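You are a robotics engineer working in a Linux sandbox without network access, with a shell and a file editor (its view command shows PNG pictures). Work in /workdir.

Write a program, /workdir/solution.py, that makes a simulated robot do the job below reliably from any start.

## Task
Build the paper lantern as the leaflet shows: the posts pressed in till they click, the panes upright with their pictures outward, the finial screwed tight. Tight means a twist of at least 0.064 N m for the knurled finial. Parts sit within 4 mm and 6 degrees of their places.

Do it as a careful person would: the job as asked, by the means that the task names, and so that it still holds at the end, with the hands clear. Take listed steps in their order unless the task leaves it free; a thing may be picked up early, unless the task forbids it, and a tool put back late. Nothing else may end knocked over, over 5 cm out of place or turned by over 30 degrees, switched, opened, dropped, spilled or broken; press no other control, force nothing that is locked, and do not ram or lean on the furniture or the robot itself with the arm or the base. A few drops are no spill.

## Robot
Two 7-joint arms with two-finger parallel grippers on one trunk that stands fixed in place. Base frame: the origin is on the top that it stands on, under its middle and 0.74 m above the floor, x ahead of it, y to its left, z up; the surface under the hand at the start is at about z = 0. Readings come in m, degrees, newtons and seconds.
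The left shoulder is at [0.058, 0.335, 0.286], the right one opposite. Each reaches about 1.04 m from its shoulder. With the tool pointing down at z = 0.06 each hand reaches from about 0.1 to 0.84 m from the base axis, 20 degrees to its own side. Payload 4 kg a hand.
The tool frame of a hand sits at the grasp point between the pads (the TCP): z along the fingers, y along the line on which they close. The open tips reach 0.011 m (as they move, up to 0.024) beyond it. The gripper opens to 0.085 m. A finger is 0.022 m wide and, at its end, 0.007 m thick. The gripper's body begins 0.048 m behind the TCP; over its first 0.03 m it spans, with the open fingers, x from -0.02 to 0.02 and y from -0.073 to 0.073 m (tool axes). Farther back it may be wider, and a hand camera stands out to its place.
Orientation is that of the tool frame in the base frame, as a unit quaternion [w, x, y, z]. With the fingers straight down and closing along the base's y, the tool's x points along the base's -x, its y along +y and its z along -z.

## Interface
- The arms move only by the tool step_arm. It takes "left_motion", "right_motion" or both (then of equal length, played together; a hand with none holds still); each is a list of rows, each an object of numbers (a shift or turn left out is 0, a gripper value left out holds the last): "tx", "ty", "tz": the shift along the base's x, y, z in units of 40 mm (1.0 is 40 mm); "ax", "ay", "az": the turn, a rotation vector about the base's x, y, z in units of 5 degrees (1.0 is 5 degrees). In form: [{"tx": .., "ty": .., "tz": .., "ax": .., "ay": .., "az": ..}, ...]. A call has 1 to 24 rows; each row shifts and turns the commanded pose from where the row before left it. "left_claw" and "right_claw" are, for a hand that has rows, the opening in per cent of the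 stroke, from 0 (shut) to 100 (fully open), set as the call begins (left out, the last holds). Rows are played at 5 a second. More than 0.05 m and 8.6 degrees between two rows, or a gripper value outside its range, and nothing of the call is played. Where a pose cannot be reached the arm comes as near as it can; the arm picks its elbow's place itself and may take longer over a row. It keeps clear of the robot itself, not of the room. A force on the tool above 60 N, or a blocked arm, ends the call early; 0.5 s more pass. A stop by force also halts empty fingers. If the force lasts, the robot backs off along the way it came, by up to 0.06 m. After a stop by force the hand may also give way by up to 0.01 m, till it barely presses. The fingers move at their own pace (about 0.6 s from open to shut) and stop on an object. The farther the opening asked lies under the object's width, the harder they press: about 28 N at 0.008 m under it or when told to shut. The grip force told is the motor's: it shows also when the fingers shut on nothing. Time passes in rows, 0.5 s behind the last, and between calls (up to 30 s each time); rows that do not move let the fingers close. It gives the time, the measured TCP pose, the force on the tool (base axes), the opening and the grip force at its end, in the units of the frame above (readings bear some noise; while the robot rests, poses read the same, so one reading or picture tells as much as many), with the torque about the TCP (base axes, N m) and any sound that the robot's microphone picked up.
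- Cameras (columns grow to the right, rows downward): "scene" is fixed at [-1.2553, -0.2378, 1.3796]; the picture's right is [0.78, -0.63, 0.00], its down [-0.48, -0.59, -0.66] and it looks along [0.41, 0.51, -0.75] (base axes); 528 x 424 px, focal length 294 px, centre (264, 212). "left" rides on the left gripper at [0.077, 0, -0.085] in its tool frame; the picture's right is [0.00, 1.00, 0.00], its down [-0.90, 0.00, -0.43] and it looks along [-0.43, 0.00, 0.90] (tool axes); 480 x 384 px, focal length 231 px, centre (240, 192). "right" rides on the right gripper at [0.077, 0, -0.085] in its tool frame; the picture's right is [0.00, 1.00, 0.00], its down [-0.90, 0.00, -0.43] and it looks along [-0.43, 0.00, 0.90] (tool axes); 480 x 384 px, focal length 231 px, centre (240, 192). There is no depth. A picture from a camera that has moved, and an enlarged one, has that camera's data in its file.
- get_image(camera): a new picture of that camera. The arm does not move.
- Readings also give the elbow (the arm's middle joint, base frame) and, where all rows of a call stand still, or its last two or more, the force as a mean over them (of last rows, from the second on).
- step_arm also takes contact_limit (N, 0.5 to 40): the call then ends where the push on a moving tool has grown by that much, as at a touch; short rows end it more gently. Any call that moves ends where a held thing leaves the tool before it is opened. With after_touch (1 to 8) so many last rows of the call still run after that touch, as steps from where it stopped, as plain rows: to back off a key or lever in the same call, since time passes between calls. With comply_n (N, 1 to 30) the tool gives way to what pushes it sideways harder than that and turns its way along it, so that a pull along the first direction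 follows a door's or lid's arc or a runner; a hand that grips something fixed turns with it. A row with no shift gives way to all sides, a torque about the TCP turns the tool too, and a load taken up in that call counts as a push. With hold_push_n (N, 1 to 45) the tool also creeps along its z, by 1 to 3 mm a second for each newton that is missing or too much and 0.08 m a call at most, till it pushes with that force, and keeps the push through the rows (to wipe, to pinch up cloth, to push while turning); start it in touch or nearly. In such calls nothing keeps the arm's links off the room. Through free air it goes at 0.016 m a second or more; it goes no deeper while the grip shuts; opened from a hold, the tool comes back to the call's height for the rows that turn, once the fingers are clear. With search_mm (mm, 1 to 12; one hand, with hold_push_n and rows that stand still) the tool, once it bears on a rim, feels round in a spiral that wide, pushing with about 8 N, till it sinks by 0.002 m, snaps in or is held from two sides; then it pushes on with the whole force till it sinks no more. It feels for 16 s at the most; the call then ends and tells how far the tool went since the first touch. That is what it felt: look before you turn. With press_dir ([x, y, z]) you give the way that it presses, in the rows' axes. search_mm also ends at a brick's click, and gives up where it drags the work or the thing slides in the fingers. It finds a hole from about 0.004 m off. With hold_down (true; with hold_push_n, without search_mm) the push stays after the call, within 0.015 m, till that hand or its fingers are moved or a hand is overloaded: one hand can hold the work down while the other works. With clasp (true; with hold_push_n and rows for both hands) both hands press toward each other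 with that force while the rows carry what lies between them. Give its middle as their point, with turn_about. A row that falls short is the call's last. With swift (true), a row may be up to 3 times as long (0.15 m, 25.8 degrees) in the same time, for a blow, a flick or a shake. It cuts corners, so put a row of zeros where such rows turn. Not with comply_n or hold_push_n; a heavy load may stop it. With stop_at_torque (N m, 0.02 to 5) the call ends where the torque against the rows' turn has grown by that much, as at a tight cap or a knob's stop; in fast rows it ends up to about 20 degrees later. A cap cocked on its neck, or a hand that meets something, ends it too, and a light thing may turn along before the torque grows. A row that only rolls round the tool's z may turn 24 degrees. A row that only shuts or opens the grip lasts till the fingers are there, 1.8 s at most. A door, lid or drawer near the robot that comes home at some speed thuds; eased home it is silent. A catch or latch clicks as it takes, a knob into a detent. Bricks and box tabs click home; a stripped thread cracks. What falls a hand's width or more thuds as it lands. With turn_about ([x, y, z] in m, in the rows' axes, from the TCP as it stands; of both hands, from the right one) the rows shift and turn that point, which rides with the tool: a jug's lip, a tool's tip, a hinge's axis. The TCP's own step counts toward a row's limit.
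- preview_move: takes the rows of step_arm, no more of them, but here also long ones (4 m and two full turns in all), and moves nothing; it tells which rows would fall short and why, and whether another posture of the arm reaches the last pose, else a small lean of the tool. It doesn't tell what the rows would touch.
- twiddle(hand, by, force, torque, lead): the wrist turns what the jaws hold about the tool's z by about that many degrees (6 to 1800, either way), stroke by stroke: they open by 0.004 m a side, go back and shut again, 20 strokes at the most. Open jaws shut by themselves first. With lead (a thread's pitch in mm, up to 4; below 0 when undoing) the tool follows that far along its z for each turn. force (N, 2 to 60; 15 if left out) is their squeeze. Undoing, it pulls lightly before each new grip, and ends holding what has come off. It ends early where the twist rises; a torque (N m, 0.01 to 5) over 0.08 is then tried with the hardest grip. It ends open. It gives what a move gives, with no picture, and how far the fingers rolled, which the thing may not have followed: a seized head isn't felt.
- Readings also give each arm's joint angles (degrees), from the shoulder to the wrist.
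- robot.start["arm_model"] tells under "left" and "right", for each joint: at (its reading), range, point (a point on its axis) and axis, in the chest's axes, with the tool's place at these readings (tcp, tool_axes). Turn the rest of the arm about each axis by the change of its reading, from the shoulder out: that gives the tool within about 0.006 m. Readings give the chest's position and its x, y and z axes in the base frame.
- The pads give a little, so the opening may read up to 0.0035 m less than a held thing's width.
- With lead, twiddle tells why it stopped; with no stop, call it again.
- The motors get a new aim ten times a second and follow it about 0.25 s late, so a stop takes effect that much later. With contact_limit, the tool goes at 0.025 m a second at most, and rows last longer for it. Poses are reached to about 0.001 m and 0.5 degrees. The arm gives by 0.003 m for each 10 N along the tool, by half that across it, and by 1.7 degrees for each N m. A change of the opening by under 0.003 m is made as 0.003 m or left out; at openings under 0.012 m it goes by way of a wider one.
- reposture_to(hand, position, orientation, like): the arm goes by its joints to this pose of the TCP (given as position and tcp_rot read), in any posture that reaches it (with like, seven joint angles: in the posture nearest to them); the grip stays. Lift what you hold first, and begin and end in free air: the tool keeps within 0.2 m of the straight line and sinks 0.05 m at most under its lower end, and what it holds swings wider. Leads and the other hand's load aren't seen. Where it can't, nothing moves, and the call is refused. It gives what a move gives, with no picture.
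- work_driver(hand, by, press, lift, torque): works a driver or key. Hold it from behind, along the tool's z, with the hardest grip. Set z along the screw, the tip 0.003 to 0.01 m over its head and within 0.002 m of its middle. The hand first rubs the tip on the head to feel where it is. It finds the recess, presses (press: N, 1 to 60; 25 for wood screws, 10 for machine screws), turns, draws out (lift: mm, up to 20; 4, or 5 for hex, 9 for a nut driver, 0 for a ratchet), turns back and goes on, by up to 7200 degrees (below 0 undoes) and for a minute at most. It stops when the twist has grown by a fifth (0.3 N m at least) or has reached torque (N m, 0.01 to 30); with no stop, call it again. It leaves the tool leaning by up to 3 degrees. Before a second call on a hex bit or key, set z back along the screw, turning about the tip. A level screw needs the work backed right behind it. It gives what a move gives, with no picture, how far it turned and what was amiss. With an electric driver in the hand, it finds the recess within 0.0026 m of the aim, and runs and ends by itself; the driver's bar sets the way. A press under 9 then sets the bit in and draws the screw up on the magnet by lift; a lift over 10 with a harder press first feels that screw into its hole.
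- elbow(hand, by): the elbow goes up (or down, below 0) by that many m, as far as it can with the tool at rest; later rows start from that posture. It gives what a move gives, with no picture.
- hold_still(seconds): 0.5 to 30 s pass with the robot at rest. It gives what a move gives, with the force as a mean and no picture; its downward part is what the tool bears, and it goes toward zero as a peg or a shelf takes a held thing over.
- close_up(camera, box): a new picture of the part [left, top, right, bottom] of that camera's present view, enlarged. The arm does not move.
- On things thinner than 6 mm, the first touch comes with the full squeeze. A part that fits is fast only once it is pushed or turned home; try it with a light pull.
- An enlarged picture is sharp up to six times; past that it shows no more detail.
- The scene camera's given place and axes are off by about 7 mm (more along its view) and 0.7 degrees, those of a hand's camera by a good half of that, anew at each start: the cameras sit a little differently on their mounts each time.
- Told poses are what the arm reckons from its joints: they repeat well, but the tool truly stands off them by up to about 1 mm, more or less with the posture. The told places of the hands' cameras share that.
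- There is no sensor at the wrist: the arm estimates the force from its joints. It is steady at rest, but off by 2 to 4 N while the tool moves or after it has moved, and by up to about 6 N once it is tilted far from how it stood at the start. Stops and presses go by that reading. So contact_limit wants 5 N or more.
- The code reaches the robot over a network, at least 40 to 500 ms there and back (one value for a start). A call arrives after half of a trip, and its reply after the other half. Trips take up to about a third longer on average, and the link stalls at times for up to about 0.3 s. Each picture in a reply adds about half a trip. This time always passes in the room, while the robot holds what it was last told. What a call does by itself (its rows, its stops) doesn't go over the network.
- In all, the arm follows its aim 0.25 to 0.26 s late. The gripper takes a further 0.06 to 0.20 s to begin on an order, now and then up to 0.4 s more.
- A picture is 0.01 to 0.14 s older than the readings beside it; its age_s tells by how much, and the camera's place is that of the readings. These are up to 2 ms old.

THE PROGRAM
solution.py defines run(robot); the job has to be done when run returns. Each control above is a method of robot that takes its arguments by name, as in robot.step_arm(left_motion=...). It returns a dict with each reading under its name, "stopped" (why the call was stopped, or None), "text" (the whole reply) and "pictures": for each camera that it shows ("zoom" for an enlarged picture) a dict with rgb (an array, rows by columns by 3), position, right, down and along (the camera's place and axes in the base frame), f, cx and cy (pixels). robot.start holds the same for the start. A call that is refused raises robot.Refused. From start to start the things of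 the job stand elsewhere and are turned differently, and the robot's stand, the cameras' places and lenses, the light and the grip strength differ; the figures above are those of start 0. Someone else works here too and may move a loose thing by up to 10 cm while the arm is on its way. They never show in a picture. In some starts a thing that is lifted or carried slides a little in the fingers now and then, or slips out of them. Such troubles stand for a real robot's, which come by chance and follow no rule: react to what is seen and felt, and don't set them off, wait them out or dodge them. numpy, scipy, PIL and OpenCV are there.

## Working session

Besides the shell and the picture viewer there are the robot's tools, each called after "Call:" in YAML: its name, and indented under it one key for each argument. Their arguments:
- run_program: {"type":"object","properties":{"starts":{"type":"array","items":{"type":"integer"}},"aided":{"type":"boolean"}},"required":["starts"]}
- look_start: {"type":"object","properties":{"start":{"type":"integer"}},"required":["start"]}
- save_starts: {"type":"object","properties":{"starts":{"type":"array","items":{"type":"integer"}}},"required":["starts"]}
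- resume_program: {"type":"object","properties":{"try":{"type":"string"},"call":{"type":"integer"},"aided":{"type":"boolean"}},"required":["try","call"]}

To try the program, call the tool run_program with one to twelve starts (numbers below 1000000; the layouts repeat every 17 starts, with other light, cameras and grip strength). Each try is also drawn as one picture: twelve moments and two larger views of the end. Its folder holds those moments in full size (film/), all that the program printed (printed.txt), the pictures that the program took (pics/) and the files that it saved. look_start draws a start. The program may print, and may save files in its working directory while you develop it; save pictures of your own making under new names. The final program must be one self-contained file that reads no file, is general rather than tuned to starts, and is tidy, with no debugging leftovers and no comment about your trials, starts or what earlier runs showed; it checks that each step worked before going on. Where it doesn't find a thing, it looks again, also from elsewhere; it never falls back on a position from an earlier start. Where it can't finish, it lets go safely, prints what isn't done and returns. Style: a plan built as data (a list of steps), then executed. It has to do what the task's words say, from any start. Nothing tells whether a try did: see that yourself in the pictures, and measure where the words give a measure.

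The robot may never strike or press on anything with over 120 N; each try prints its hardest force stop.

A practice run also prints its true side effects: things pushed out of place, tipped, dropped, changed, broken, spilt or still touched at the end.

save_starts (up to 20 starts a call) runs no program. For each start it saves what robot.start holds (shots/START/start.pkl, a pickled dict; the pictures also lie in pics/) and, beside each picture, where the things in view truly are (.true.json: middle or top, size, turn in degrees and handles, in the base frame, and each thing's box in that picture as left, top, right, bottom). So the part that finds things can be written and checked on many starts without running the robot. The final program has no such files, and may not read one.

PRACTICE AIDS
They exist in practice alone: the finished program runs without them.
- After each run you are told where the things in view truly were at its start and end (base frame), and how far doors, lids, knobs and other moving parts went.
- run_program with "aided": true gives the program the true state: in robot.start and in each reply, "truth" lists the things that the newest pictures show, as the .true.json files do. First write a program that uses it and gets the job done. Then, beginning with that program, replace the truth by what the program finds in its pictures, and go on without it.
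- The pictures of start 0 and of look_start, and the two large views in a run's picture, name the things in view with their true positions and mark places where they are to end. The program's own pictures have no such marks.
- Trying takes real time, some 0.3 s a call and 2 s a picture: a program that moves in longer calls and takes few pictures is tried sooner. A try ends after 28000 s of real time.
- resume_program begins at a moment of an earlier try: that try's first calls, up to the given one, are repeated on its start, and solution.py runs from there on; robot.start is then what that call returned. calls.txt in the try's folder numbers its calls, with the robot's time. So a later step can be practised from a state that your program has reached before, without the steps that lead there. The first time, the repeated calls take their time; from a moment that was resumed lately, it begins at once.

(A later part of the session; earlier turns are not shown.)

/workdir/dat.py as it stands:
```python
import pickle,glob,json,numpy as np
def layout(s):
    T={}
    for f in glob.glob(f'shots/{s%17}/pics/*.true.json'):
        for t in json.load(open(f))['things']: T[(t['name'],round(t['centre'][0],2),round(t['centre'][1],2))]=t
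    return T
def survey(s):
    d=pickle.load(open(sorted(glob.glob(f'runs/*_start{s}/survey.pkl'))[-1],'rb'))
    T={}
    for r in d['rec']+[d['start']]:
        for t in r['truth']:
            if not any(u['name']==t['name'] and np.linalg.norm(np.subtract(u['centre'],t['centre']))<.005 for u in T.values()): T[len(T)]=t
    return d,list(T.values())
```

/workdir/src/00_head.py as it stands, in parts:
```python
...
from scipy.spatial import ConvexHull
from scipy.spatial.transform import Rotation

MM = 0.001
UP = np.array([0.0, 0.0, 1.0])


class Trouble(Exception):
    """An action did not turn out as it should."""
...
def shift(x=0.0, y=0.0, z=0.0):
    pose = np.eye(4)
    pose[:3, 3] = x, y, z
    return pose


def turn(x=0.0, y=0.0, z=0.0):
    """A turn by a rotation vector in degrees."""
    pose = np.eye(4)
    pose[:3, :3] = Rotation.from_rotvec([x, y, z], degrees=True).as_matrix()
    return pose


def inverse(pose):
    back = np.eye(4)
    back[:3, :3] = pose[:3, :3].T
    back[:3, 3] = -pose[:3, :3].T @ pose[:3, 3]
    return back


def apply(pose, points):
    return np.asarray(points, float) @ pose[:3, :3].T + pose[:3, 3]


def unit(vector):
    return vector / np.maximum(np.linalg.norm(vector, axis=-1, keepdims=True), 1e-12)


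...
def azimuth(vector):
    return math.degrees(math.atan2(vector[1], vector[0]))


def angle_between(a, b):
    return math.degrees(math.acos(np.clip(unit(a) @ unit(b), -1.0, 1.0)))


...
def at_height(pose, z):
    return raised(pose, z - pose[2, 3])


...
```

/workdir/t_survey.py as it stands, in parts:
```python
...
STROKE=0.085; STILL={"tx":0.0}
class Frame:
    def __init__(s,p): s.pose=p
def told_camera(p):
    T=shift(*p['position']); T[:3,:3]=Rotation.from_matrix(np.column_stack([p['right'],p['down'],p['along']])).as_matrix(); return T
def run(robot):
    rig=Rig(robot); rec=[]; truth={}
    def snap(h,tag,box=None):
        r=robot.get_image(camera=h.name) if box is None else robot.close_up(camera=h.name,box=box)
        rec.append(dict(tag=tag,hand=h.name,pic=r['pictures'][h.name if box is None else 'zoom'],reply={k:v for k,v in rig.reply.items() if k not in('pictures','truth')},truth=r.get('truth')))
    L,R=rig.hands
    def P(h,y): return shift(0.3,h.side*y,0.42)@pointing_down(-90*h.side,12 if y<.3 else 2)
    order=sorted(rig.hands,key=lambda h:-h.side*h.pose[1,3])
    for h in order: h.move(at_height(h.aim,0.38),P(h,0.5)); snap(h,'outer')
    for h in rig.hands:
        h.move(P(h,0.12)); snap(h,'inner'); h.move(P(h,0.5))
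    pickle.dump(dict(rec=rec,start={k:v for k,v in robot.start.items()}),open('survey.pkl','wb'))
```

View /workdir/my/a.png

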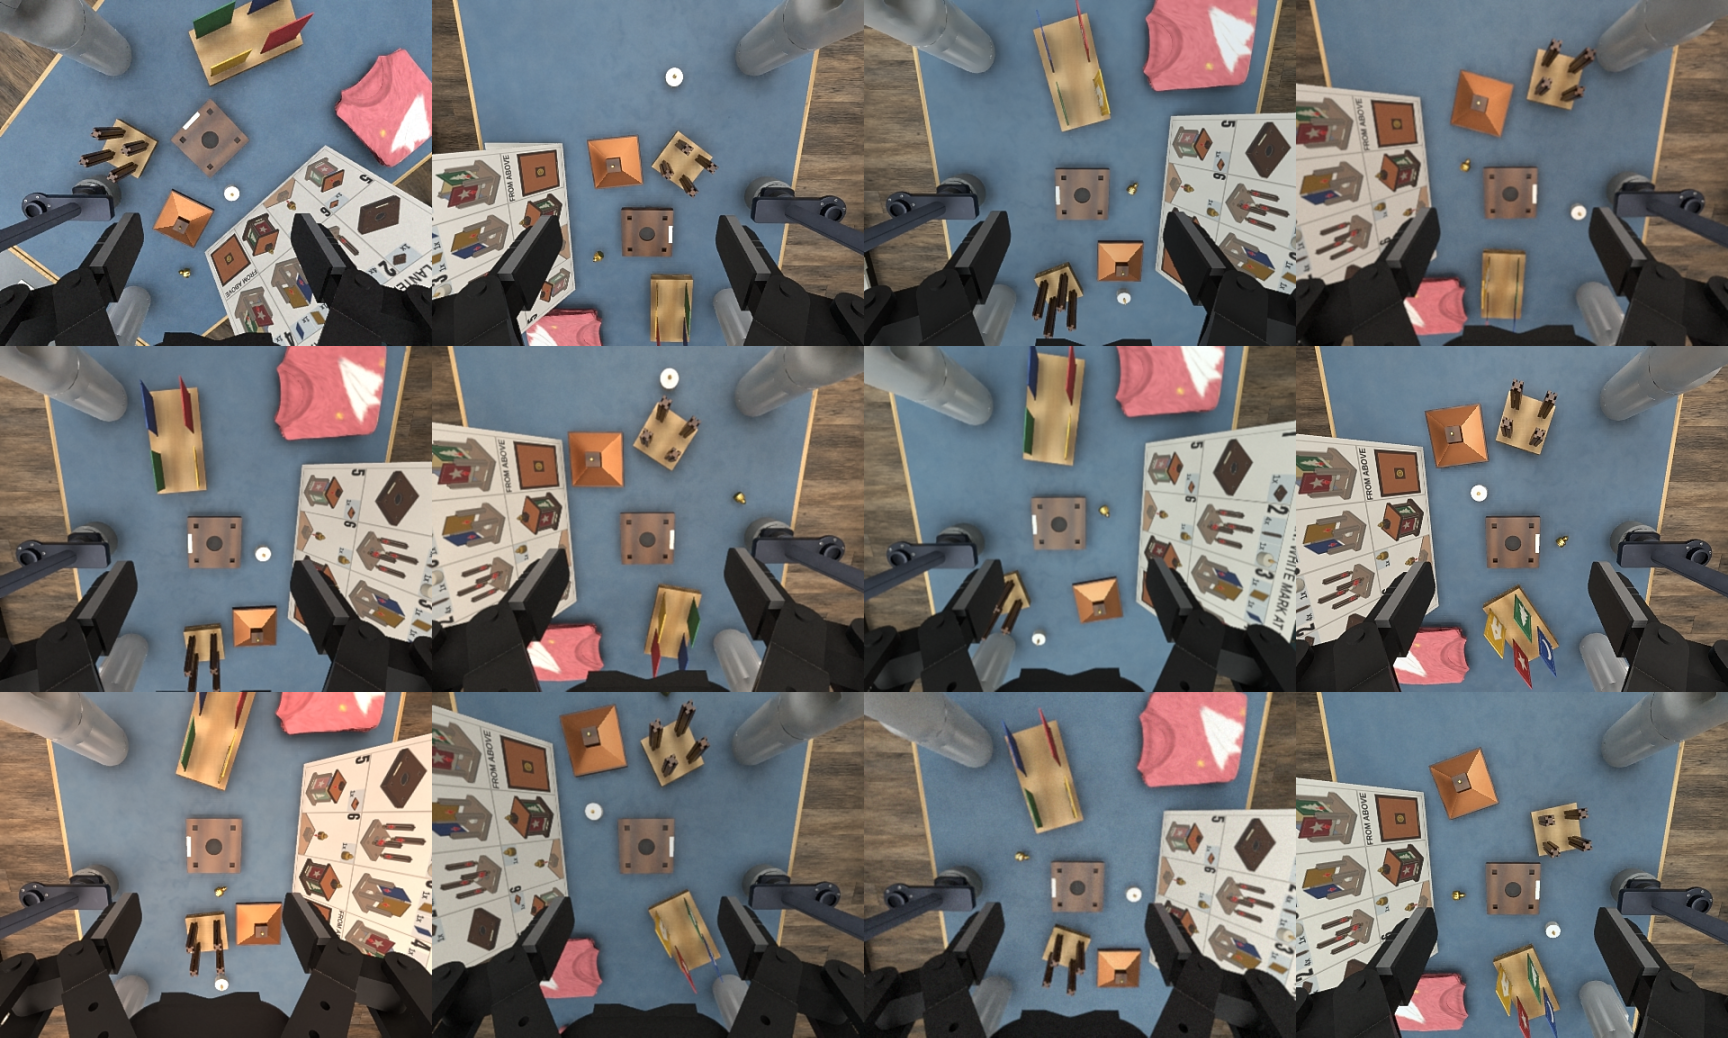

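```bash
cd /workdir && cat > cstat.py <<'E'
import dat,cv2,numpy as np,collections
def proj(p,P):
    v=(np.array(P)-p['position'])@np.array([p['right'],p['down'],p['along']]).T
    return v[:,:2]/v[:,2:]*p['f']+[p['cx'],p['cy']]
def feat(rgb):
    L=np.log(rgb.astype(float)+8); return np.stack([L[...,0]-L[...,1],L[...,2]-L[...,1],L.mean(-1)],-1)
S=collections.defaultdict(list)
rng=np.random.default_rng(0)
for s in range(102,114):
    d,T=dat.survey(s)
    for r in d['rec']:
        p=r['pic']; F=feat(p['rgb'])
        m=(F[...,1]-F[...,0]>0.25)&(p['rgb'][...,2]>60); tb=np.median(F[m],0)
        if r['tag']=='inner': print(s,r['hand'],tb.round(2),np.median(p['rgb'][m],0),end=' | ' if r['hand']=='left' else '\n')
        S['table'].append(F[m][::200]-tb)
        for t in T:
            n=t['name']; c=np.array(t['centre']); a=np.radians(t['yaw']); R=np.array([[np.cos(a),-np.sin(a),0],[np.sin(a),np.cos(a),0],[0,0,1]])
            P=rng.uniform(-.5,.5,(60,3))*t['size']*.7
            if 'base' in n or 'rack' in n: P[:,2]=t['size'][2]/2
            if 'base' in n: P=P[np.hypot(P[:,0],P[:,1])>.025]
            if 'roof' in n: P[:,2]=-.012; P=P[abs(P[:,:2]).max(1)>.03]
            if 'tea' in n: P[:,2]=-.005
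            if 'finial' in n: P*=.5
            if 'post' in n and 'rack' not in n: P[:,:2]*=.4
            if n.endswith('pane'):
                e=c-p['position']
                if abs(e@R[:,1])/np.linalg.norm(e)<.22: continue
            if 'leaflet' in n: P[:,1]=P[:,2]*-0.36-0.048*np.sign(1)*-1*0; 
            q=proj(p,P@R.T+c).round().astype(int); ok=(q[:,0]>=0)&(q[:,0]<480)&(q[:,1]>=0)&(q[:,1]<225)
            if ok.any(): S[n].append(F[q[ok,1],q[ok,0]]-tb)
for n,v in S.items():
    v=np.vstack(v); print('%-22s'%n,len(v),*[np.percentile(v[:,k],[8,25,50,75,92]).round(2) for k in range(3)])
import pickle; pickle.dump(dict(S),open('my/S.pkl','wb'))
E
python3 cstat.py
```

```text
102 left [-0.19  0.16  4.91] [104. 129. 153.] | 102 right [-0.18  0.15  4.82] [ 97. 118. 138.]
103 left [-0.17  0.1   4.92] [110. 132. 147.] | 103 right [-0.19  0.14  4.9 ] [105. 128. 148.]
104 left [-0.21  0.14  4.83] [ 95. 120. 139.] | 104 right [-0.17  0.13  4.84] [ 99. 120. 138.]
105 left [-0.2   0.16  4.81] [ 94. 117. 139.] | 105 right [-0.16  0.12  4.8 ] [ 97. 115. 131.]
106 left [-0.16  0.12  4.87] [104. 124. 141.] | 106 right [-0.19  0.13  4.86] [100. 123. 141.]
107 left [-0.21  0.14  4.84] [ 96. 121. 141.] | 107 right [-0.16  0.11  4.87] [105. 125. 141.]
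108 left [-0.22  0.13  4.87] [100. 126. 144.] | 108 right [-0.17  0.12  4.86] [102. 123. 139.]
109 left [-0.26  0.15  4.73] [ 83. 109. 129.] | 109 right [-0.17  0.12  4.86] [103. 124. 141.]
110 left [-0.04  0.26  4.47] [70. 73. 98.] | 110 right [-0.21  0.13  4.89] [103. 129. 148.]
111 left [-0.17  0.12  4.84] [101. 121. 138.] | 111 right [-0.19  0.13  4.72] [ 87. 107. 123.]
112 left [-0.19  0.13  4.85] [100. 123. 140.] | 112 right [-0.16  0.13  4.9 ] [107. 128. 147.]
113 left [-0.17  0.1   4.91] [109. 132. 146.] | 113 right [-0.2   0.13  4.85] [ 99. 123. 141.]
table                  15167 [-0.02 -0.01  0.    0.01  0.02] [-0.02 -0.01 -0.    0.01  0.02] [-0.14 -0.05 -0.    0.03  0.06]
star pane              283 [0.38 0.8  1.07 1.12 1.22] [-0.47 -0.31 -0.17 -0.12 -0.1 ] [-0.97 -0.89 -0.82 -0.1   0.41]
tree pane              360 [-0.25 -0.16 -0.1   0.11  0.29] [-0.62 -0.57 -0.54 -0.47 -0.33] [-1.   -0.9  -0.83 -0.72 -0.06]
moon pane              457 [-0.05  0.06  0.11  0.19  0.34] [-0.29  0.07  0.2   0.23  0.34] [-1.04 -0.96 -0.88 -0.75 -0.11]
house pane             26 [0.26 0.27 0.31 0.51 0.52] [-1.24 -1.14 -0.33 -0.28 -0.26] [-0.55 -0.54  0.03  0.15  0.19]
pane rack              1121 [0.31 0.35 0.37 0.39 0.61] [-0.65 -0.47 -0.45 -0.42 -0.22] [-0.6   0.01  0.11  0.22  0.56]
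folded pink t-shirt    2317 [0.19 0.67 0.74 0.76 0.78] [-0.16 -0.12 -0.1  -0.09 -0.08] [0.08 0.18 0.23 0.3  0.67]
battery tea light      1089 [0.17 0.18 0.19 0.2  0.25] [-0.26 -0.17 -0.15 -0.14 -0.11] [0.29 0.62 0.66 0.68 0.7 ]
lantern roof           450 [0.51 0.59 0.63 0.66 0.69] [-0.63 -0.59 -0.57 -0.55 -0.5 ] [-0.48 -0.35 -0.14  0.18  0.31]
grooved post           3240 [0.33 0.37 0.42 0.47 0.52] [-0.59 -0.48 -0.38 -0.28 -0.23] [-1.25 -0.98 -0.79 -0.58 -0.1 ]
lantern base           631 [0.3  0.33 0.35 0.37 0.4 ] [-0.34 -0.27 -0.24 -0.22 -0.2 ] [-0.16 -0.09 -0.04  0.01  0.07]
post rack              785 [0.34 0.35 0.37 0.4  0.5 ] [-0.56 -0.46 -0.44 -0.41 -0.33] [-1.   -0.46  0.08  0.2   0.26]
knurled finial         929 [0.13 0.25 0.31 0.37 0.42] [-1.22 -0.81 -0.59 -0.41 -0.16] [-0.85 -0.42 -0.16  0.12  0.46]
leaflet                613 [0.2  0.21 0.22 0.29 0.34] [-0.29 -0.25 -0.2  -0.19 -0.18] [-0.3  -0.09  0.4   0.49  0.52]
teal pen cap           240 [-0.    0.06  0.17  0.27  0.37] [-0.5  -0.43 -0.34 -0.29 -0.26] [-0.37 -0.29 -0.22 -0.14  0.05]
brass ring             60 [0.38 0.39 0.39 0.4  0.5 ] [-0.88 -0.53 -0.51 -0.49 -0.48] [-0.45  0.11  0.2   0.24  0.27]
peg board              49 [0.21 0.36 0.38 0.39 0.4 ] [-0.53 -0.52 -0.5  -0.48 -0.42] [0.   0.17 0.26 0.31 0.34]
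```

```bash
cd /workdir && python3 - <<'E'
import dat,cv2,numpy as np
def proj(p,P):
    v=(np.array(P,float)-p['position'])@np.array([p['right'],p['down'],p['along']]).T
    return v[...,:2]/v[...,2:]*p['f']+[p['cx'],p['cy']]
ims=[]
for s,k in((104,2),(104,3),(109,0)):
    d,T=dat.survey(s); p=d['rec'][k]['pic']; im=cv2.resize(p['rgb'][...,::-1],None,fx=2,fy=2,interpolation=cv2.INTER_CUBIC)
    im=np.clip(im*1.5,0,255).astype(np.uint8)
    for z in (0,.1,.2,.3,.4):
        q=proj(p,[0,0,z])*2; cv2.circle(im,tuple(q.round().astype(int)),3,(0,255,255),-1)
    for x in (-.1,-.05,.05):
        q=proj(p,[x,0,0])*2; cv2.circle(im,tuple(q.round().astype(int)),3,(0,0,255),-1)
    ims.append(im[200:700,:480] if k!=3 else im[200:700,480:])
d,T=dat.survey(104); p=d['start']['pictures']['scene']; q=proj(p,[0,0,.3]).astype(int)
c=p['rgb'][max(0,q[1]-70):q[1]+55,q[0]-60:q[0]+60,::-1]; ims.append(cv2.resize(c,(480,500),interpolation=cv2.INTER_CUBIC))
cv2.imwrite('my/a.png',np.hstack(ims[:2]+ims[3:]))
E
```

```text
(no output)
```

View /workdir/my/a.png

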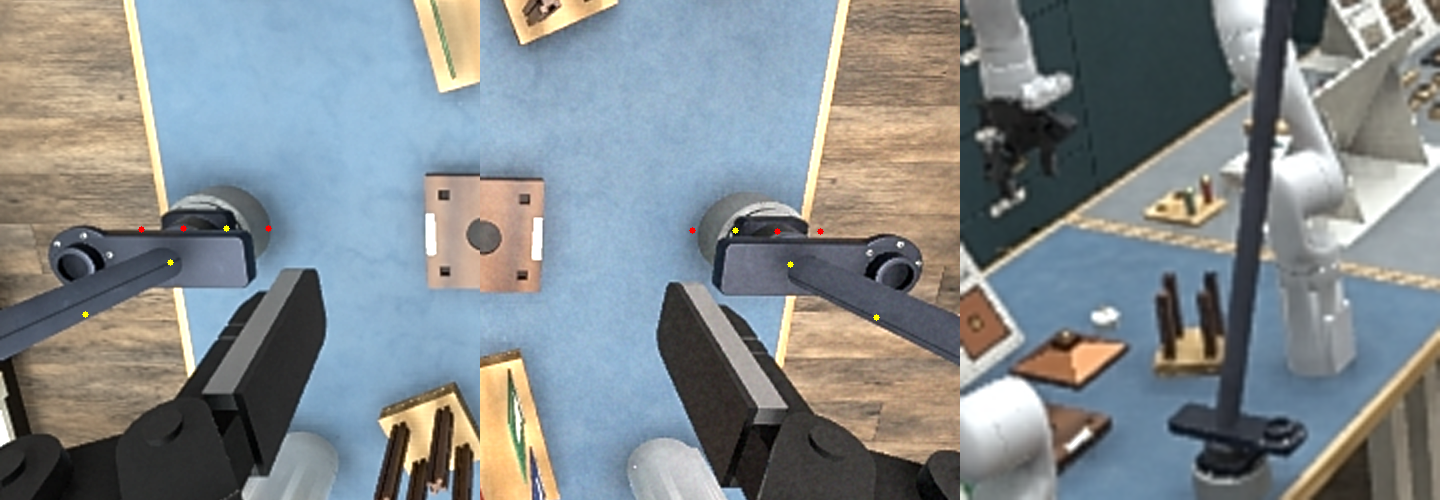

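```bash
cd /workdir && python3 - <<'E'
s=open('src/00_head.py').read()
s=s.replace('''UP = np.array([0.0, 0.0, 1.0])
''','''UP = np.array([0.0, 0.0, 1.0])
STROKE = 0.085
STILL = {"tx": 0.0}
''')
s=s.replace('''    pose[:3, :3] = Rotation.from_rotvec([x, y, z], degrees=True).as_matrix()
''','''    pose[:3, :3] = cv2.Rodrigues(np.radians([x, y, z]))[0]
''')
s=s.rstrip()+'''


class Frame:
    """A pose that may ride on another frame."""

    def __init__(self, pose=None, carrier=None):
        self.pose, self.carrier = pose, carrier

    @property
    def world(self):
        return self.pose if self.carrier is None else self.carrier.world @ self.pose

    def attach(self, carrier):
        """Changes the carrier and stays in place."""
        self.pose = self.world if carrier is None else inverse(carrier.world) @ self.world
        self.carrier = carrier


'''
open('src/00_head.py','w').write(s)
E
cat > src/10_shapes.py <<'E'
# ---------------------------------------------------------------- shapes

class Solid:
    """A convex body. Its paint names the colour that lies within its outline."""

    def __init__(self, corners, paint=None):
        hull = ConvexHull(corners)
        self.corners, self.paint = hull.points[hull.vertices], paint
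        self.planes = np.unique(hull.equations.round(7), axis=0)
        face, corner = np.nonzero(hull.neighbors > np.arange(len(hull.neighbors))[:, None])
        self.ends = hull.points[hull.simplices[face[:, None], (corner[:, None] + [1, 2]) % 3]]
        self.faces = hull.equations[np.stack([face, hull.neighbors[face, corner]], axis=1)]

    def distance(self, points):
        """How far the points lie outside, at least; below 0 inside."""
        return (points @ self.planes[:, :3].T + self.planes[:, 3]).max(axis=-1)

    def entry(self, eye, rays):
        """At which multiple of each ray it enters the body; infinite where it does not."""
        height = self.planes[:, :3] @ eye + self.planes[:, 3]
        slope = rays @ self.planes[:, :3].T
        crossing = -height / np.where(np.abs(slope) < 1e-9, 1e-9, slope)
        falling = slope <= -1e-9
        near = np.where(falling, crossing, -np.inf).max(axis=-1)
        far = np.where(falling, np.inf, crossing).min(axis=-1)
        return np.where((near < far) & (near > 0), near, np.inf)

    def outline(self, eye):
        """The edges that bound the body as seen from the eye."""
        facing = self.faces[..., :3] @ eye + self.faces[..., 3] > 0
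        return self.ends[facing[:, 0] != facing[:, 1]]


def block(x, y, z, paint=None):
    """A box from three ranges in mm; a single number is a half width."""
    ranges = [(-r, r) if np.isscalar(r) else r for r in (x, y, z)]
    return Solid(np.array(list(itertools.product(*ranges))) * MM, paint)


def stack(levels, paint=None, sides=4):
    """A square or round body from (height, half width) levels in mm."""
    angles = np.radians((np.arange(sides) + 0.5) * 360 / sides)
    ring = np.column_stack([np.cos(angles), np.sin(angles)]) / (math.sqrt(0.5) if sides == 4 else 1)
    return Solid([np.append(xy * half, z) * MM for z, half in levels for xy in ring], paint)


def placed(solid, pose):
    return Solid(apply(pose, solid.corners), solid.paint)


def limb(start, end, radius):
    """A round rod between two points."""
    balls = radius * 1.06 * unit(np.array([d for d in itertools.product((-1, 0, 1), repeat=3) if any(d)]))
    return Solid(np.vstack([start + balls, end + balls]))


class Thing(Frame):
    """A rigid thing: its solids, the flat marks on them and after how many degrees it repeats."""

    def __init__(self, name, solids, marks=(), period=360.0):
        super().__init__()
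        self.name, self.solids, self.marks, self.period = name, solids, list(marks), period
        self.paint = solids[0].paint
        self.corners = np.vstack([solid.corners for solid in solids])

    @property
    def extent(self):
        return apply(self.world, self.corners)

    @property
    def middle(self):
        return apply(self.world, (self.corners.min(0) + self.corners.max(0)) / 2)

    def distance(self, points):
        local = apply(inverse(self.world), points)
        return np.min([solid.distance(local) for solid in self.solids], axis=0)

    def entry(self, eye, rays):
        back = inverse(self.world)
        eye, rays = apply(back, eye), rays @ back[:3, :3].T
        return np.min([solid.entry(eye, rays) for solid in self.solids], axis=0)


def fixed(name, solids, pose=np.eye(4)):
    thing = Thing(name, solids)
    thing.pose = pose
    return thing


# Each part has its origin under its middle. The lantern's x points away from the white mark,
# a pane's x away from its picture.
SOCKETS = [shift(x * MM, y * MM, 14 * MM) for x in (45, -45) for y in (45, -45)]
TEA_LIGHT_PLACE = shift(z=20 * MM)
PANE_PLACES = {side: turn(z=angle) @ shift(-45 * MM, 0, 26 * MM)
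               for side, angle in (("front", 0), ("right", 90), ("back", 180), ("left", -90))}
ROOF_PLACE = shift(z=124 * MM)
STUD_TOP = shift(z=57 * MM)
POST_SLOTS = [shift(x * MM, y * MM, 10 * MM) for x in (30, -30) for y in (30, -30)]
PANE_SLOTS = [shift(x * MM, y * MM, 6 * MM) for x in (38, -38) for y in (58, -58)]


def make_base():
    flat = (26.0, 26.05)
    marks = [block((-65.5, -55.5), 25, flat, "white"), stack([(z, 20.5) for z in flat], sides=24)]
    marks += [placed(block(6, 6, flat), at_height(socket, 0)) for socket in SOCKETS]
    return Thing("base", [block(66, 66, (0, 26), "brown")], marks, period=90)


def make_post():
    return Thing("post", [stack([(12, 9), (110, 9), (118, 7.5)], "dark wood"),
                          block(5.5, 5.5, (0, 12), "light wood")], period=90)


def make_tea_light():
    return Thing("tea light", [stack([(0, 19), (20, 19)], "white", 24),
                               stack([(20, 1.5), (26, 4), (38, 0.6)], "yellow", 8)], period=1)


def make_pane(picture, paint):
    return Thing(f"{picture} pane", [block(1.2, 39.6, (0, 104.5), paint)], period=180)


def make_roof():
    return Thing("roof", [stack([(12, 58), (31, 16)], "orange"), block(62, 62, (0, 12), "wood"),
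                          block(16, 16, (31, 49), "wood"),
                          stack([(49, 3), (57, 3)], "yellow", 8)], period=90)


def make_finial():
    return Thing("finial", [stack([(0, 12), (14, 12)], "yellow", 16),
                            stack([(16, 4), (21, 7), (25, 5.5), (32, 0.8)], "yellow", 12)], period=1)


def make_post_rack():
    return Thing("post rack", [block(52, 52, (0, 22), "light wood")], period=90)


def make_pane_rack():
    return Thing("pane rack", [block(58, 108, (0, 22), "light wood")], period=180)


def make_leaflet():
    corners = [(x, y, z) for y in (-210, 210) for x, z in ((-96, 0), (96, 0), (0, 265))]
    return Thing("leaflet", [Solid(np.array(corners) * MM, "paper")], period=180)


def make_mast():
    return fixed("mast", [stack([(0, 54), (80, 54)], sides=12), block((-120, 78), 30, (75, 118)),
                          block(22, 22, (100, 1000))])


def tip_reach(opening):
    """How far the finger tips reach beyond the TCP."""
    return float(np.interp(opening, [0, 0.02, 0.039, 0.06, STROKE], [24, 24, 22.4, 18.5, 11])) * MM


def gripper(opening):
    """The gripper's solids in the tool frame; the first two are its finger tips."""
    half, tip = opening / 2 / MM, tip_reach(opening) / MM
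    knuckle = 61 + 13 * opening / STROKE
    finger = [(11, half, tip), (11, half + 7.5, tip), (11, half + 14, tip - 18),
              (11, half, tip - 38), (11, half + 14, tip - 38)]
    link = [(14, half + 4, tip - 36), (14, half + 17, tip - 30), (20, half + 33, tip - 46),
            (20, knuckle, -60), (20, knuckle, -95), (20, 10, -95), (20, 10, -55)]
    solids = [Solid([np.array([sx * x, sy * y, z]) * MM for x, y, z in part for sx in (-1, 1)])
              for part in (finger, link) for sy in (-1, 1)]
    return solids + [block(20, 38, (-80, -48)), stack([(-78, 39), (-170, 46)], sides=12),
                     block((-53, -35), 18, (-120, -80)), block((62, 98), 14, (-120, -79)),
                     block((30, 76), 46, (-156, -124))]


E
cat > src/20_sight.py <<'E'
# ---------------------------------------------------------------- pictures

# Ranges of hue (degrees; red is 0, yellow -75), saturation and lightness (logarithmic; the
# table's lightness is 0), after the table's own colour has corrected the camera's cast.
PAINTS = {
    "table": ((125, 160), (0.15, 0.36), (-0.8, 0.5)),
    "brown": ((-50, -8), (0.09, 0.5), (-1.8, 0.45)),
    "dark wood": ((-62, -5), (0.07, 0.7), (-2.2, -0.2)),
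    "light wood": ((-88, -49), (0.18, 0.6), (-0.7, 0.9)),
    "orange": ((-54, -28), (0.42, 1.1), (-1.0, 0.7)),
    "wood": ((-85, -5), (0.08, 1.1), (-2.2, 0.9)),
    "yellow": ((-100, -58), (0.42, 2.5), (-1.5, 0.9)),
    "red": ((-22, 16), (0.42, 2.0), (-1.6, 0.3)),
    "green": ((-175, -112), (0.18, 1.5), (-1.7, 0.4)),
    "blue": ((88, 124), (0.27, 1.5), (-1.7, 0.2)),
    "white": ((-360, 360), (-1, 0.13), (0.22, 2.0)),
    "paper": ((-360, 360), (-1, 0.15), (-0.45, 2.0)),
}
TABLE_CHROMA = np.array([-0.19, 0.14])


def told_camera(picture):
    """The camera's pose as the robot reckons it: x right, y down, z along the view."""
    pose = shift(*picture["position"])
    axes = np.column_stack([picture["right"], picture["down"], picture["along"]])
    pose[:3, :3] = Rotation.from_matrix(axes).as_matrix()
    return pose


def tint(rgb):
    """Red and blue against green, and lightness, all as logarithms."""
    red, green, blue = np.moveaxis(np.log(rgb + 8.0), -1, 0)
    return np.stack([red - green, blue - green, (red + green + blue) / 3], axis=-1)


def within(value, limits, softness):
    return expit((value - limits[0]) / softness) * expit((limits[1] - value) / softness)


class View(Frame):
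    """A picture with the pose of its camera and the parts of the robot that are in the way."""

    def __init__(self, picture, lens, robot_parts, table_tint=None):
        super().__init__(told_camera(picture))
        self.lens, self.robot_parts = lens, robot_parts
        self.rgb = picture["rgb"].astype(np.float32)
        self.size = np.array(self.rgb.shape[1::-1])
        self.focal = picture["f"]
        self.centre = np.array([picture["cx"], picture["cy"]]) - 0.5
        self.table_tint = self.gauge_table(table_tint)
        self.maps = {}

    @property
    def camera(self):
        return self.world @ self.lens.pose

    @property
    def eye(self):
        return self.camera[:3, 3]

    def project(self, points):
        """The pixels and the depths of points."""
        local = apply(inverse(self.camera), points)
        depth = np.maximum(local[..., 2], 1e-3)
        return local[..., :2] / depth[..., None] * self.focal + self.centre, depth

    def rays(self, pixels):
        """The directions of pixels, each of depth 1."""
        flat = (pixels - self.centre) / self.focal
        return np.concatenate([flat, np.ones_like(flat[..., :1])], axis=-1) @ self.camera[:3, :3].T

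    def coarse_rays(self, step=4):
        return self.rays(np.dstack(np.meshgrid(*(np.arange(step / 2, n, step) for n in self.size))))

    def shows(self, pixels, border=0):
        return ((pixels >= border) & (pixels <= self.size - 1 - border)).all(axis=-1)

    def gauge_table(self, known):
        """The table's tint: first the commonest bluish one, later only its lightness anew."""
        tints = tint(cv2.blur(self.rgb, (3, 3))[::4, ::4]).reshape(-1, 3)
        if known is None:
            bluish = tints[(tints[:, 2] > 4.2) & (tints[:, 1] > tints[:, 0] + 0.05)]
            counts, *edges = np.histogram2d(bluish[:, 0], bluish[:, 1], 60, [[-0.6, 0.6]] * 2)
            peak = np.unravel_index(cv2.GaussianBlur(counts, (3, 3), 0).argmax(), counts.shape)
            known = np.array([edges[0][peak[0]] + 0.01, edges[1][peak[1]] + 0.01, 4.85])
        alike = tints[(np.abs(tints - known) < [0.05, 0.05, 0.6]).all(axis=1)]
        if len(alike) < 0.08 * len(tints):
            return known
        return np.array([*known[:2], np.percentile(alike[:, 2], 60)])

    def likeness(self, rgb, paint):
        """From 0 to 1, how well colours match a paint."""
        red, blue, light = np.moveaxis(tint(rgb) - self.table_tint + [*TABLE_CHROMA, 0], -1, 0)
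        hues, saturations, lights = PAINTS[paint]
        match = (within(np.degrees(np.arctan2(blue, red)), hues, 2.5)
                 * within(np.hypot(red, blue), saturations, 0.018) * within(light, lights, 0.05))
        if paint in ("white", "paper"):
            match = np.maximum(match, expit((rgb.min(axis=-1) - 232) / 4))
        return match

    def map(self, paint):
        if paint not in self.maps:
            smooth = cv2.GaussianBlur(self.rgb, (0, 0), 0.6)
            self.maps[paint] = self.likeness(smooth, paint).astype(np.float32)
        return self.maps[paint]

    def depth_map(self, things):
        """How far the view is free of the robot and the things, at a quarter of the size."""
        if "robot" not in self.maps:
            rays = self.coarse_rays()
            self.maps["robot"] = np.min([p.entry(self.eye, rays) for p in self.robot_parts], axis=0)
        depths = [thing.entry(self.eye, self.coarse_rays()) for thing in things]
        nearest = np.min(depths + [self.maps["robot"]], axis=0)
        return cv2.erode(np.minimum(nearest, 9.0).astype(np.float32), np.ones((2, 2), np.uint8))


def sample(image, pixels):
    """The image between its pixels; pixels is a table of (column, row) pairs."""
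    return cv2.remap(image, pixels.astype(np.float32), None, cv2.INTER_LINEAR,
                     borderMode=cv2.BORDER_REPLICATE)


def evidence(views, depths, paint, points):
    """How much a table of points shows the paint in the views, and whether any view sees them."""
    total, seen = np.zeros(points.shape[:-1]), np.zeros(points.shape[:-1])
    for view, free in zip(views, depths):
        pixels, depth = view.project(points)
        visible = view.shows(pixels) & (sample(free, (pixels - 2) / 4) > depth - 4 * MM)
        total += visible * sample(view.map(paint), pixels)
        seen += visible
    return total / np.maximum(seen, 1), np.minimum(seen, 1)


def search(views, thing, rest, centre, radius, others):
    """The best place, by colour, for a thing that rests in a given way; and its score up to 1.

    The thing is cut into a few level slices. Within a slice the views should agree on its
    paint, and around it on another one.
    """
    corners = apply(rest, thing.corners)
    span = np.linalg.norm(corners[:, :2], axis=1).max()
    step = float(np.clip(span / 22, 2 * MM, 8 * MM))
    cells, reach = math.ceil((radius + span) / step), math.ceil(span / step) + 5
    grid = np.dstack(np.meshgrid(*[np.arange(-cells, cells + 1) * step] * 2, [0.0])) + centre * [1, 1, 0]
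    patch = np.dstack(np.meshgrid(*[np.arange(-reach, reach + 1) * step] * 2, [0.0]))
    depths = [view.depth_map(others) for view in views]
    low, high = np.percentile(apply(rest, thing.solids[0].corners)[:, 2], [0, 100])
    heights = low + (high - low) * np.array([0.2, 0.5, 0.85] if high - low > 0.04 else [0.5, 0.9])
    slices = []
    for z in heights:
        paint, seen = evidence(views, depths, thing.paint, grid + z * UP)
        table, _ = evidence(views, depths, "table", grid + z * UP)
        slices.append((np.float32(paint ** 2), np.float32(0.8 * paint ** 2 + 0.2 * (seen - table) ** 2)))
    near = np.linalg.norm(grid[..., :2] - centre[:2], axis=-1) <= radius
    period = thing.period if rest[2, 2] > 0.9 else 360.0
    best = (-1.0, None)
    for yaw in np.arange(0, period, np.clip(math.degrees(1.5 * step / span), 3, 15)):
        score = 0.0
        for z, (inner, outer) in zip(heights, slices):
            local = apply(inverse(turn(z=yaw) @ rest), patch + z * UP)
            body = np.min([s.distance(local) for s in thing.solids if s.paint == thing.paint], axis=0)
            inside = np.float32(body < 0.3 * step)
            away = cv2.distanceTransform(np.uint8(1 - inside), cv2.DIST_L2, 3)
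            around = np.float32((away > 1.5) & (away < 4.5))
            score = (score + cv2.filter2D(inner, -1, inside / inside.sum())
                     - cv2.filter2D(outer, -1, around / around.sum()))
        score = np.where(near, score / len(heights), -1.0)
        peak = np.unravel_index(score.argmax(), score.shape)
        if score[peak] > best[0]:
            best = (float(score[peak]), shift(*grid[peak]) @ turn(z=yaw) @ rest)
    return best[::-1]


class Outline:
    """Points on a thing's outline in one view, and the edges that the picture has near them."""

    def __init__(self, view, thing, others, reach):
        self.view, self.thing = view, thing
        self.points, self.normals, paints = self.trace(others)
        self.count = len(self.points)
        if not self.count:
            return
        self.pixels, depth = view.project(apply(thing.world, self.points))
        self.scale = view.focal / np.median(depth)
        self.stride = max(1.0, reach * self.scale / 30)
        self.half = math.ceil(reach * self.scale / self.stride) + 2
        self.strength, self.offsets = self.scan(paints)

    def trace(self, others):
        """Visible points along the outline, with their outward directions in the picture."""
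        view, pose = self.view, self.thing.world
        found = []
        for solid in self.thing.solids + self.thing.marks:
            ends = solid.outline(apply(inverse(pose), view.eye))
            pixels, depth = view.project(apply(pose, ends))
            run = pixels[:, 1] - pixels[:, 0]
            lengths = np.linalg.norm(run, axis=1) * (depth.min(axis=1) > 0.02)
            spacing = max(2.5, min(lengths.sum(), 1500) / 130)
            along = np.arange(spacing / 2, lengths.sum(), spacing)
            edge = np.searchsorted(np.cumsum(lengths), along)
            share = 1 - (np.cumsum(lengths)[edge] - along) / lengths[edge]
            points = ends[edge, 0] + share[:, None] * (ends[edge, 1] - ends[edge, 0])
            normals = unit(run[edge, ::-1] * [1, -1])
            inward = view.project(apply(pose, solid.corners.mean(0)))[0] - pixels[edge, 0]
            normals *= -np.sign((normals * inward).sum(axis=1, keepdims=True))
            found.append((points, normals, np.full(len(points), solid.paint or "")))
        points, normals, paints = map(np.concatenate, zip(*found))
        pixels, depth = view.project(apply(pose, points))
        keep = view.shows(pixels, 4)
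        beside = view.rays(pixels + normals * (0.4 * MM * view.focal / depth)[:, None])
        for other in view.robot_parts + others + [self.thing]:
            keep &= other.entry(view.eye, beside) > depth - 1.5 * MM
        for solid in self.thing.solids:
            behind = solid.entry(apply(inverse(pose), view.eye), beside @ pose[:3, :3]) < np.inf
            keep &= ~(behind & (paints == solid.paint))
        return points[keep], normals[keep], paints[keep]

    def scan(self, paints):
        """Strength and exact offset of the edges across each point, step by step."""
        steps = np.arange(-self.half - 4, self.half + 5) * self.stride
        line = self.pixels[:, None] + steps[:, None] * self.normals[:, None]
        aside = self.normals[:, None, ::-1] * [1, -1]
        image = cv2.GaussianBlur(self.view.rgb, (0, 0), 0.55 * self.stride)
        colours = np.mean([sample(image, line + k * aside) for k in (-1, 0, 1)], axis=0)
        slope = np.linalg.norm(colours[:, 2:] - colours[:, :-2], axis=-1)
        before, slope, after = slope[:, 2:-4], slope[:, 3:-3], slope[:, 4:-2]
        contrast = slope / (colours[:, 4:-4].mean(axis=-1) + 40)
        strength = contrast ** 2 / (contrast ** 2 + 0.12 ** 2) * (slope >= np.maximum(before, after))
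        for paint in set(paints) - {""}:
            like = self.view.likeness(colours[paints == paint], paint)
            inner = np.maximum(like[:, 1:-7], like[:, 2:-6])
            outer = np.minimum(like[:, 7:-1], like[:, 8:])
            strength[paints == paint] *= (0.25 + 0.75 * inner) * (1 - 0.55 * outer)
        strength[paints == ""] *= 0.7
        strength *= self.view.shows(line[:, 4:-4], 2)
        bend = np.maximum(2 * slope - before - after, 1e-6)
        return strength, steps[4:-4] + self.stride * np.clip((after - before) / bend / 2, -0.5, 0.5)

    def motion(self):
        """How far each point has moved outward since it was traced, in pixels."""
        pixels, _ = self.view.project(apply(self.thing.world, self.points))
        return ((pixels - self.pixels) * self.normals).sum(axis=1)

    def gain(self, motions, slack):
        """The edge strength that each of several motions would come to lie on."""
        width = math.hypot(0.8, slack * self.scale / self.stride)
        kernel = np.exp(-0.5 * (np.arange(-12, 13) / width) ** 2)
        table = np.max([k * np.roll(np.pad(self.strength, ((0, 0), (12, 12))), i - 12, axis=1)
                        for i, k in enumerate(kernel)], axis=0)
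        index = np.clip(np.rint(motions / self.stride).astype(int) + self.half + 12, 0, table.shape[1] - 1)
        return table[np.arange(self.count), index].sum(axis=1)

    def match(self, slack):
        """For each point the way to its edge, in pixels, and the trust in that edge."""
        misses = self.offsets - self.motion()[:, None]
        trust = self.strength * np.exp(-0.5 * (misses / math.hypot(0.8, slack * self.scale)) ** 2)
        best = np.arange(self.count), trust.argmax(axis=1)
        return misses[best], trust[best]


class Unknown:
    """A frame whose pose is open by a spread (3 in mm, 3 in degrees) about a pivot."""

    def __init__(self, frame, spread, pivot=None):
        self.frame, self.start = frame, frame.pose
        self.pivot = shift(*frame.pose[:3, 3]) if pivot is None else pivot
        self.spread = np.array(spread, float)
        self.set(np.zeros(6))

    def set(self, value):
        """Moves the frame; the value counts in spreads."""
        self.value, change = value, value * self.spread
        self.frame.pose = (self.pivot @ shift(*change[:3] * MM) @ turn(*change[3:])
                           @ inverse(self.pivot) @ self.start)

    def slopes(self, outlines):
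        """How the outlines' points move with each of the six values."""
        def motion():
            return np.concatenate([outline.motion() for outline in outlines])
        value, now, columns = self.value, motion(), []
        for nudge in np.eye(6) * 0.01:
            self.set(value + nudge)
            columns.append((motion() - now) / 0.01 if nudge @ self.spread else 0 * now)
        self.set(value)
        return np.column_stack(columns)


def scatter(outlines, unknown, slack):
    """Tries many values of an unknown and keeps the one that puts the outlines on most edges."""
    chance = np.random.default_rng(0)
    slopes = np.split(unknown.slopes(outlines), np.cumsum([o.count for o in outlines])[:-1])
    movers = [(o, s) for o, s in zip(outlines, slopes) if np.abs(s).max() > 0.5]
    best = np.zeros(6)
    for width, count in ((1.1, 2500), (0.35, 600), (0.12, 300)) if movers else ():
        tries = best + np.vstack([np.zeros(6), chance.normal(0, width, (count, 6))]) * (unknown.spread > 0)
        gains = sum(o.gain(o.motion() + tries @ s.T, slack) for o, s in movers)
        doubt = ((tries + unknown.value) ** 2).sum(axis=1) * 0.004 * sum(o.count for o, _ in movers)
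        best = tries[(gains - doubt).argmax()]
    unknown.set(unknown.value + best)


def fit(views, things, unknowns, others=(), reach=6 * MM, slack=0.8 * MM):
    """Adjusts the unknowns until the things' outlines lie on the edges in the views.

    Gives for each thing the share of its visible outline that found an edge.
    """
    def trace(span):
        everything = list(dict.fromkeys([*things, *others]))
        found = [Outline(view, thing, [t for t in everything if t is not thing], span)
                 for view in views for thing in things]
        return [outline for outline in found if outline.count >= 4]

    outlines = trace(reach)
    for unknown in unknowns if outlines else ():
        scatter(outlines, unknown, slack)
    for slacks in ((1.5 * slack, slack), (slack, slack / 2, slack / 3)):
        outlines = trace(4 * slack)
        if not outlines:
            break
        slopes = np.hstack([unknown.slopes(outlines) for unknown in unknowns])
        variance = np.concatenate([np.full(o.count, max(1.0, o.count / 16) * (0.1 + (0.15 * MM * o.scale) ** 2))
                                   for o in outlines])
        for now in slacks:
            misses, trust = map(np.concatenate, zip(*(outline.match(now) for outline in outlines)))
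            weighted = slopes.T * trust / variance
            values = np.concatenate([unknown.value for unknown in unknowns])
            values = values + np.linalg.solve(weighted @ slopes + np.eye(len(values)), weighted @ misses - values)
            for unknown, value in zip(unknowns, values.reshape(-1, 6)):
                unknown.set(value)
    support = {}
    for thing in things:
        trust = np.concatenate([[]] + [o.match(slack / 2)[1] for o in outlines if o.thing is thing])
        support[thing] = float((trust > 0.2).sum() / (len(trust) + 6))
    return support


E
sed -i 's/^from scipy.spatial.transform import Rotation/from scipy.spatial.transform import Rotation\nfrom scipy.special import expit/' src/00_head.py
cat > dv.py <<'E'
# offline helpers
import glob,pickle,numpy as np,cv2,time
exec(''.join(open(f).read() for f in sorted(glob.glob('src/[0-2]*.py'))))
import dat
def tool(reply,h):
    w,x,y,z=reply[h+'_tcp_rot']; T=shift(*reply[h+'_position']); T[:3,:3]=Rotation.from_quat([x,y,z,w]).as_matrix(); return T
def parts(reply):
    out=[make_mast()]
    for h,s in(('left',1),('right',-1)):
        T=tool(reply,h); out.append(fixed('g',gripper(reply[h+'_grip_width']),T))
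        e=np.array(reply[h+'_elbow']); w=apply(T,[0,0,-.3095]); sh=np.array([.06,s*.335,.286])
        out.append(fixed('a',[limb(np.array([.06,s*.33,0]),sh,.05),limb(sh,e,.05),limb(e,w,.048),limb(w,apply(T,[0,0,-.17]),.046)]))
    return out
def draw(view,things,others=(),k=1,rot=False):
    im=cv2.resize(view.rgb[...,::-1].astype(np.uint8),None,fx=k,fy=k,interpolation=cv2.INTER_CUBIC)
    for t in things:
        if t.pose is None: continue
        o=Outline(view,t,[u for u in list(things)+list(others) if u is not t and u.pose is not None],3*MM)
        if not o.count: continue
        m,tr=o.match(.4*MM)
        for p,w in zip(o.pixels,tr):
            q=np.rint((p+.5)*k-.5).astype(int); cv2.circle(im,(int(q[0]),int(q[1])),0 if k==1 else 1,(0,255,0) if w>.2 else (255,0,255),-1)
    return cv2.rotate(im,cv2.ROTATE_180) if rot else im
def sheet(ims,cols,name='my/a.png'):
    ims=list(ims)
    while len(ims)%cols: ims.append(np.zeros_like(ims[0]))
    cv2.imwrite(name,np.vstack([np.hstack(ims[i:i+cols]) for i in range(0,len(ims),cols)]))
def ps(T):
    return '(%.1f %.1f %.1f | yaw %.1f tilt %.1f)'%(*(T[:3,3]*1000),azimuth(T[:3,0]),angle_between(T[:3,2],UP))
E
cat > o_cal.py <<'E'
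from dv import *
for hand,idx in(('right',range(8)),('left',range(8,16))):
  for sub in (range(8),(0,1,2,3),(4,5,6,7),(0,2,5,7)):
    lens=Frame(np.eye(4)); views=[]; tt=None
    for i in [idx[j] for j in sub]:
        p,rep,tr=pickle.load(open(f'runs/007_start2/cal{i:02d}.pkl','rb'))
        v=View(p,lens,parts(rep),tt); tt=v.table_tint; views.append(v)
    base=make_base(); base.pose=shift(.302,.002,0)@turn(z=2)
    t=time.time()
    us=[Unknown(base,(4,4,0,0,0,3)),Unknown(lens,(3,3,3,.4,.4,.4))]+[Unknown(v,(.4,.4,.4,.04,.04,.04)) for v in views]
    s=fit(views,[base],us,reach=12*MM,slack=1.5*MM)
    s=fit(views,[base],us,reach=3*MM)
    print(hand,list(sub),ps(base.pose),(us[1].value*us[1].spread).round(2),list(s.values()),np.abs([u.value for u in us[2:]]).max().round(2),round(time.time()-t,1))
    if len(sub)==8 and hand=='right':
        sheet([draw(v,[base]) for v in views],4)
        print([ (v.eye*1000).round().tolist() for v in views])
E
python3 o_cal.py
```

```text
right [0, 1, 2, 3, 4, 5, 6, 7] (300.2 1.4 0.0 | yaw 0.2 tilt 0.0) [ 0.63  2.19  2.86 -0.21  0.12  0.07] [0.9667569564146762] 0.82 2.1
[[242.0, -32.0, 211.0], [278.0, -12.0, 322.0], [253.0, 48.0, 211.0], [281.0, 20.0, 322.0], [334.0, 58.0, 212.0], [314.0, 23.0, 322.0], [366.0, -13.0, 212.0], [326.0, -4.0, 323.0]]
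right [0, 1, 2, 3] (300.1 1.2 0.0 | yaw 0.2 tilt 0.0) [ 0.67  2.55  2.87 -0.12  0.09 -0.03] [0.963307240704501] 0.8 1.1
right [4, 5, 6, 7] (300.5 1.6 0.0 | yaw 0.2 tilt 0.0) [ 0.38  1.63  2.72 -0.25  0.16  0.08] [0.9683638161146811] 0.57 1.1
right [0, 2, 5, 7] (300.3 1.4 0.0 | yaw 0.3 tilt 0.0) [ 0.81  2.56  2.78 -0.12  0.1  -0.03] [0.9628543499511242] 0.81 1.1
left [0, 1, 2, 3, 4, 5, 6, 7] (305.0 6.8 0.0 | yaw 0.2 tilt 0.0) [-2.09  1.78 -1.38  0.17  0.36  0.18] [0.3912826899128269] 1.87 2.5
left [0, 1, 2, 3] (300.5 0.5 0.0 | yaw 0.2 tilt 0.0) [ 4.48  1.48 -1.7   0.29  0.3   0.1 ] [0.7846913580246914] 0.57 0.8
left [4, 5, 6, 7] (302.8 3.7 0.0 | yaw 0.3 tilt 0.0) [ 2.02 -2.67 -2.63  0.26  0.5   0.11] [0.693] 0.32 1.2
left [0, 2, 5, 7] (304.6 6.6 0.0 | yaw 0.2 tilt 0.0) [ 0.62  2.37 -1.54  0.11 -0.04  0.18] [0.4067127344521224] 1.92 1.1
```

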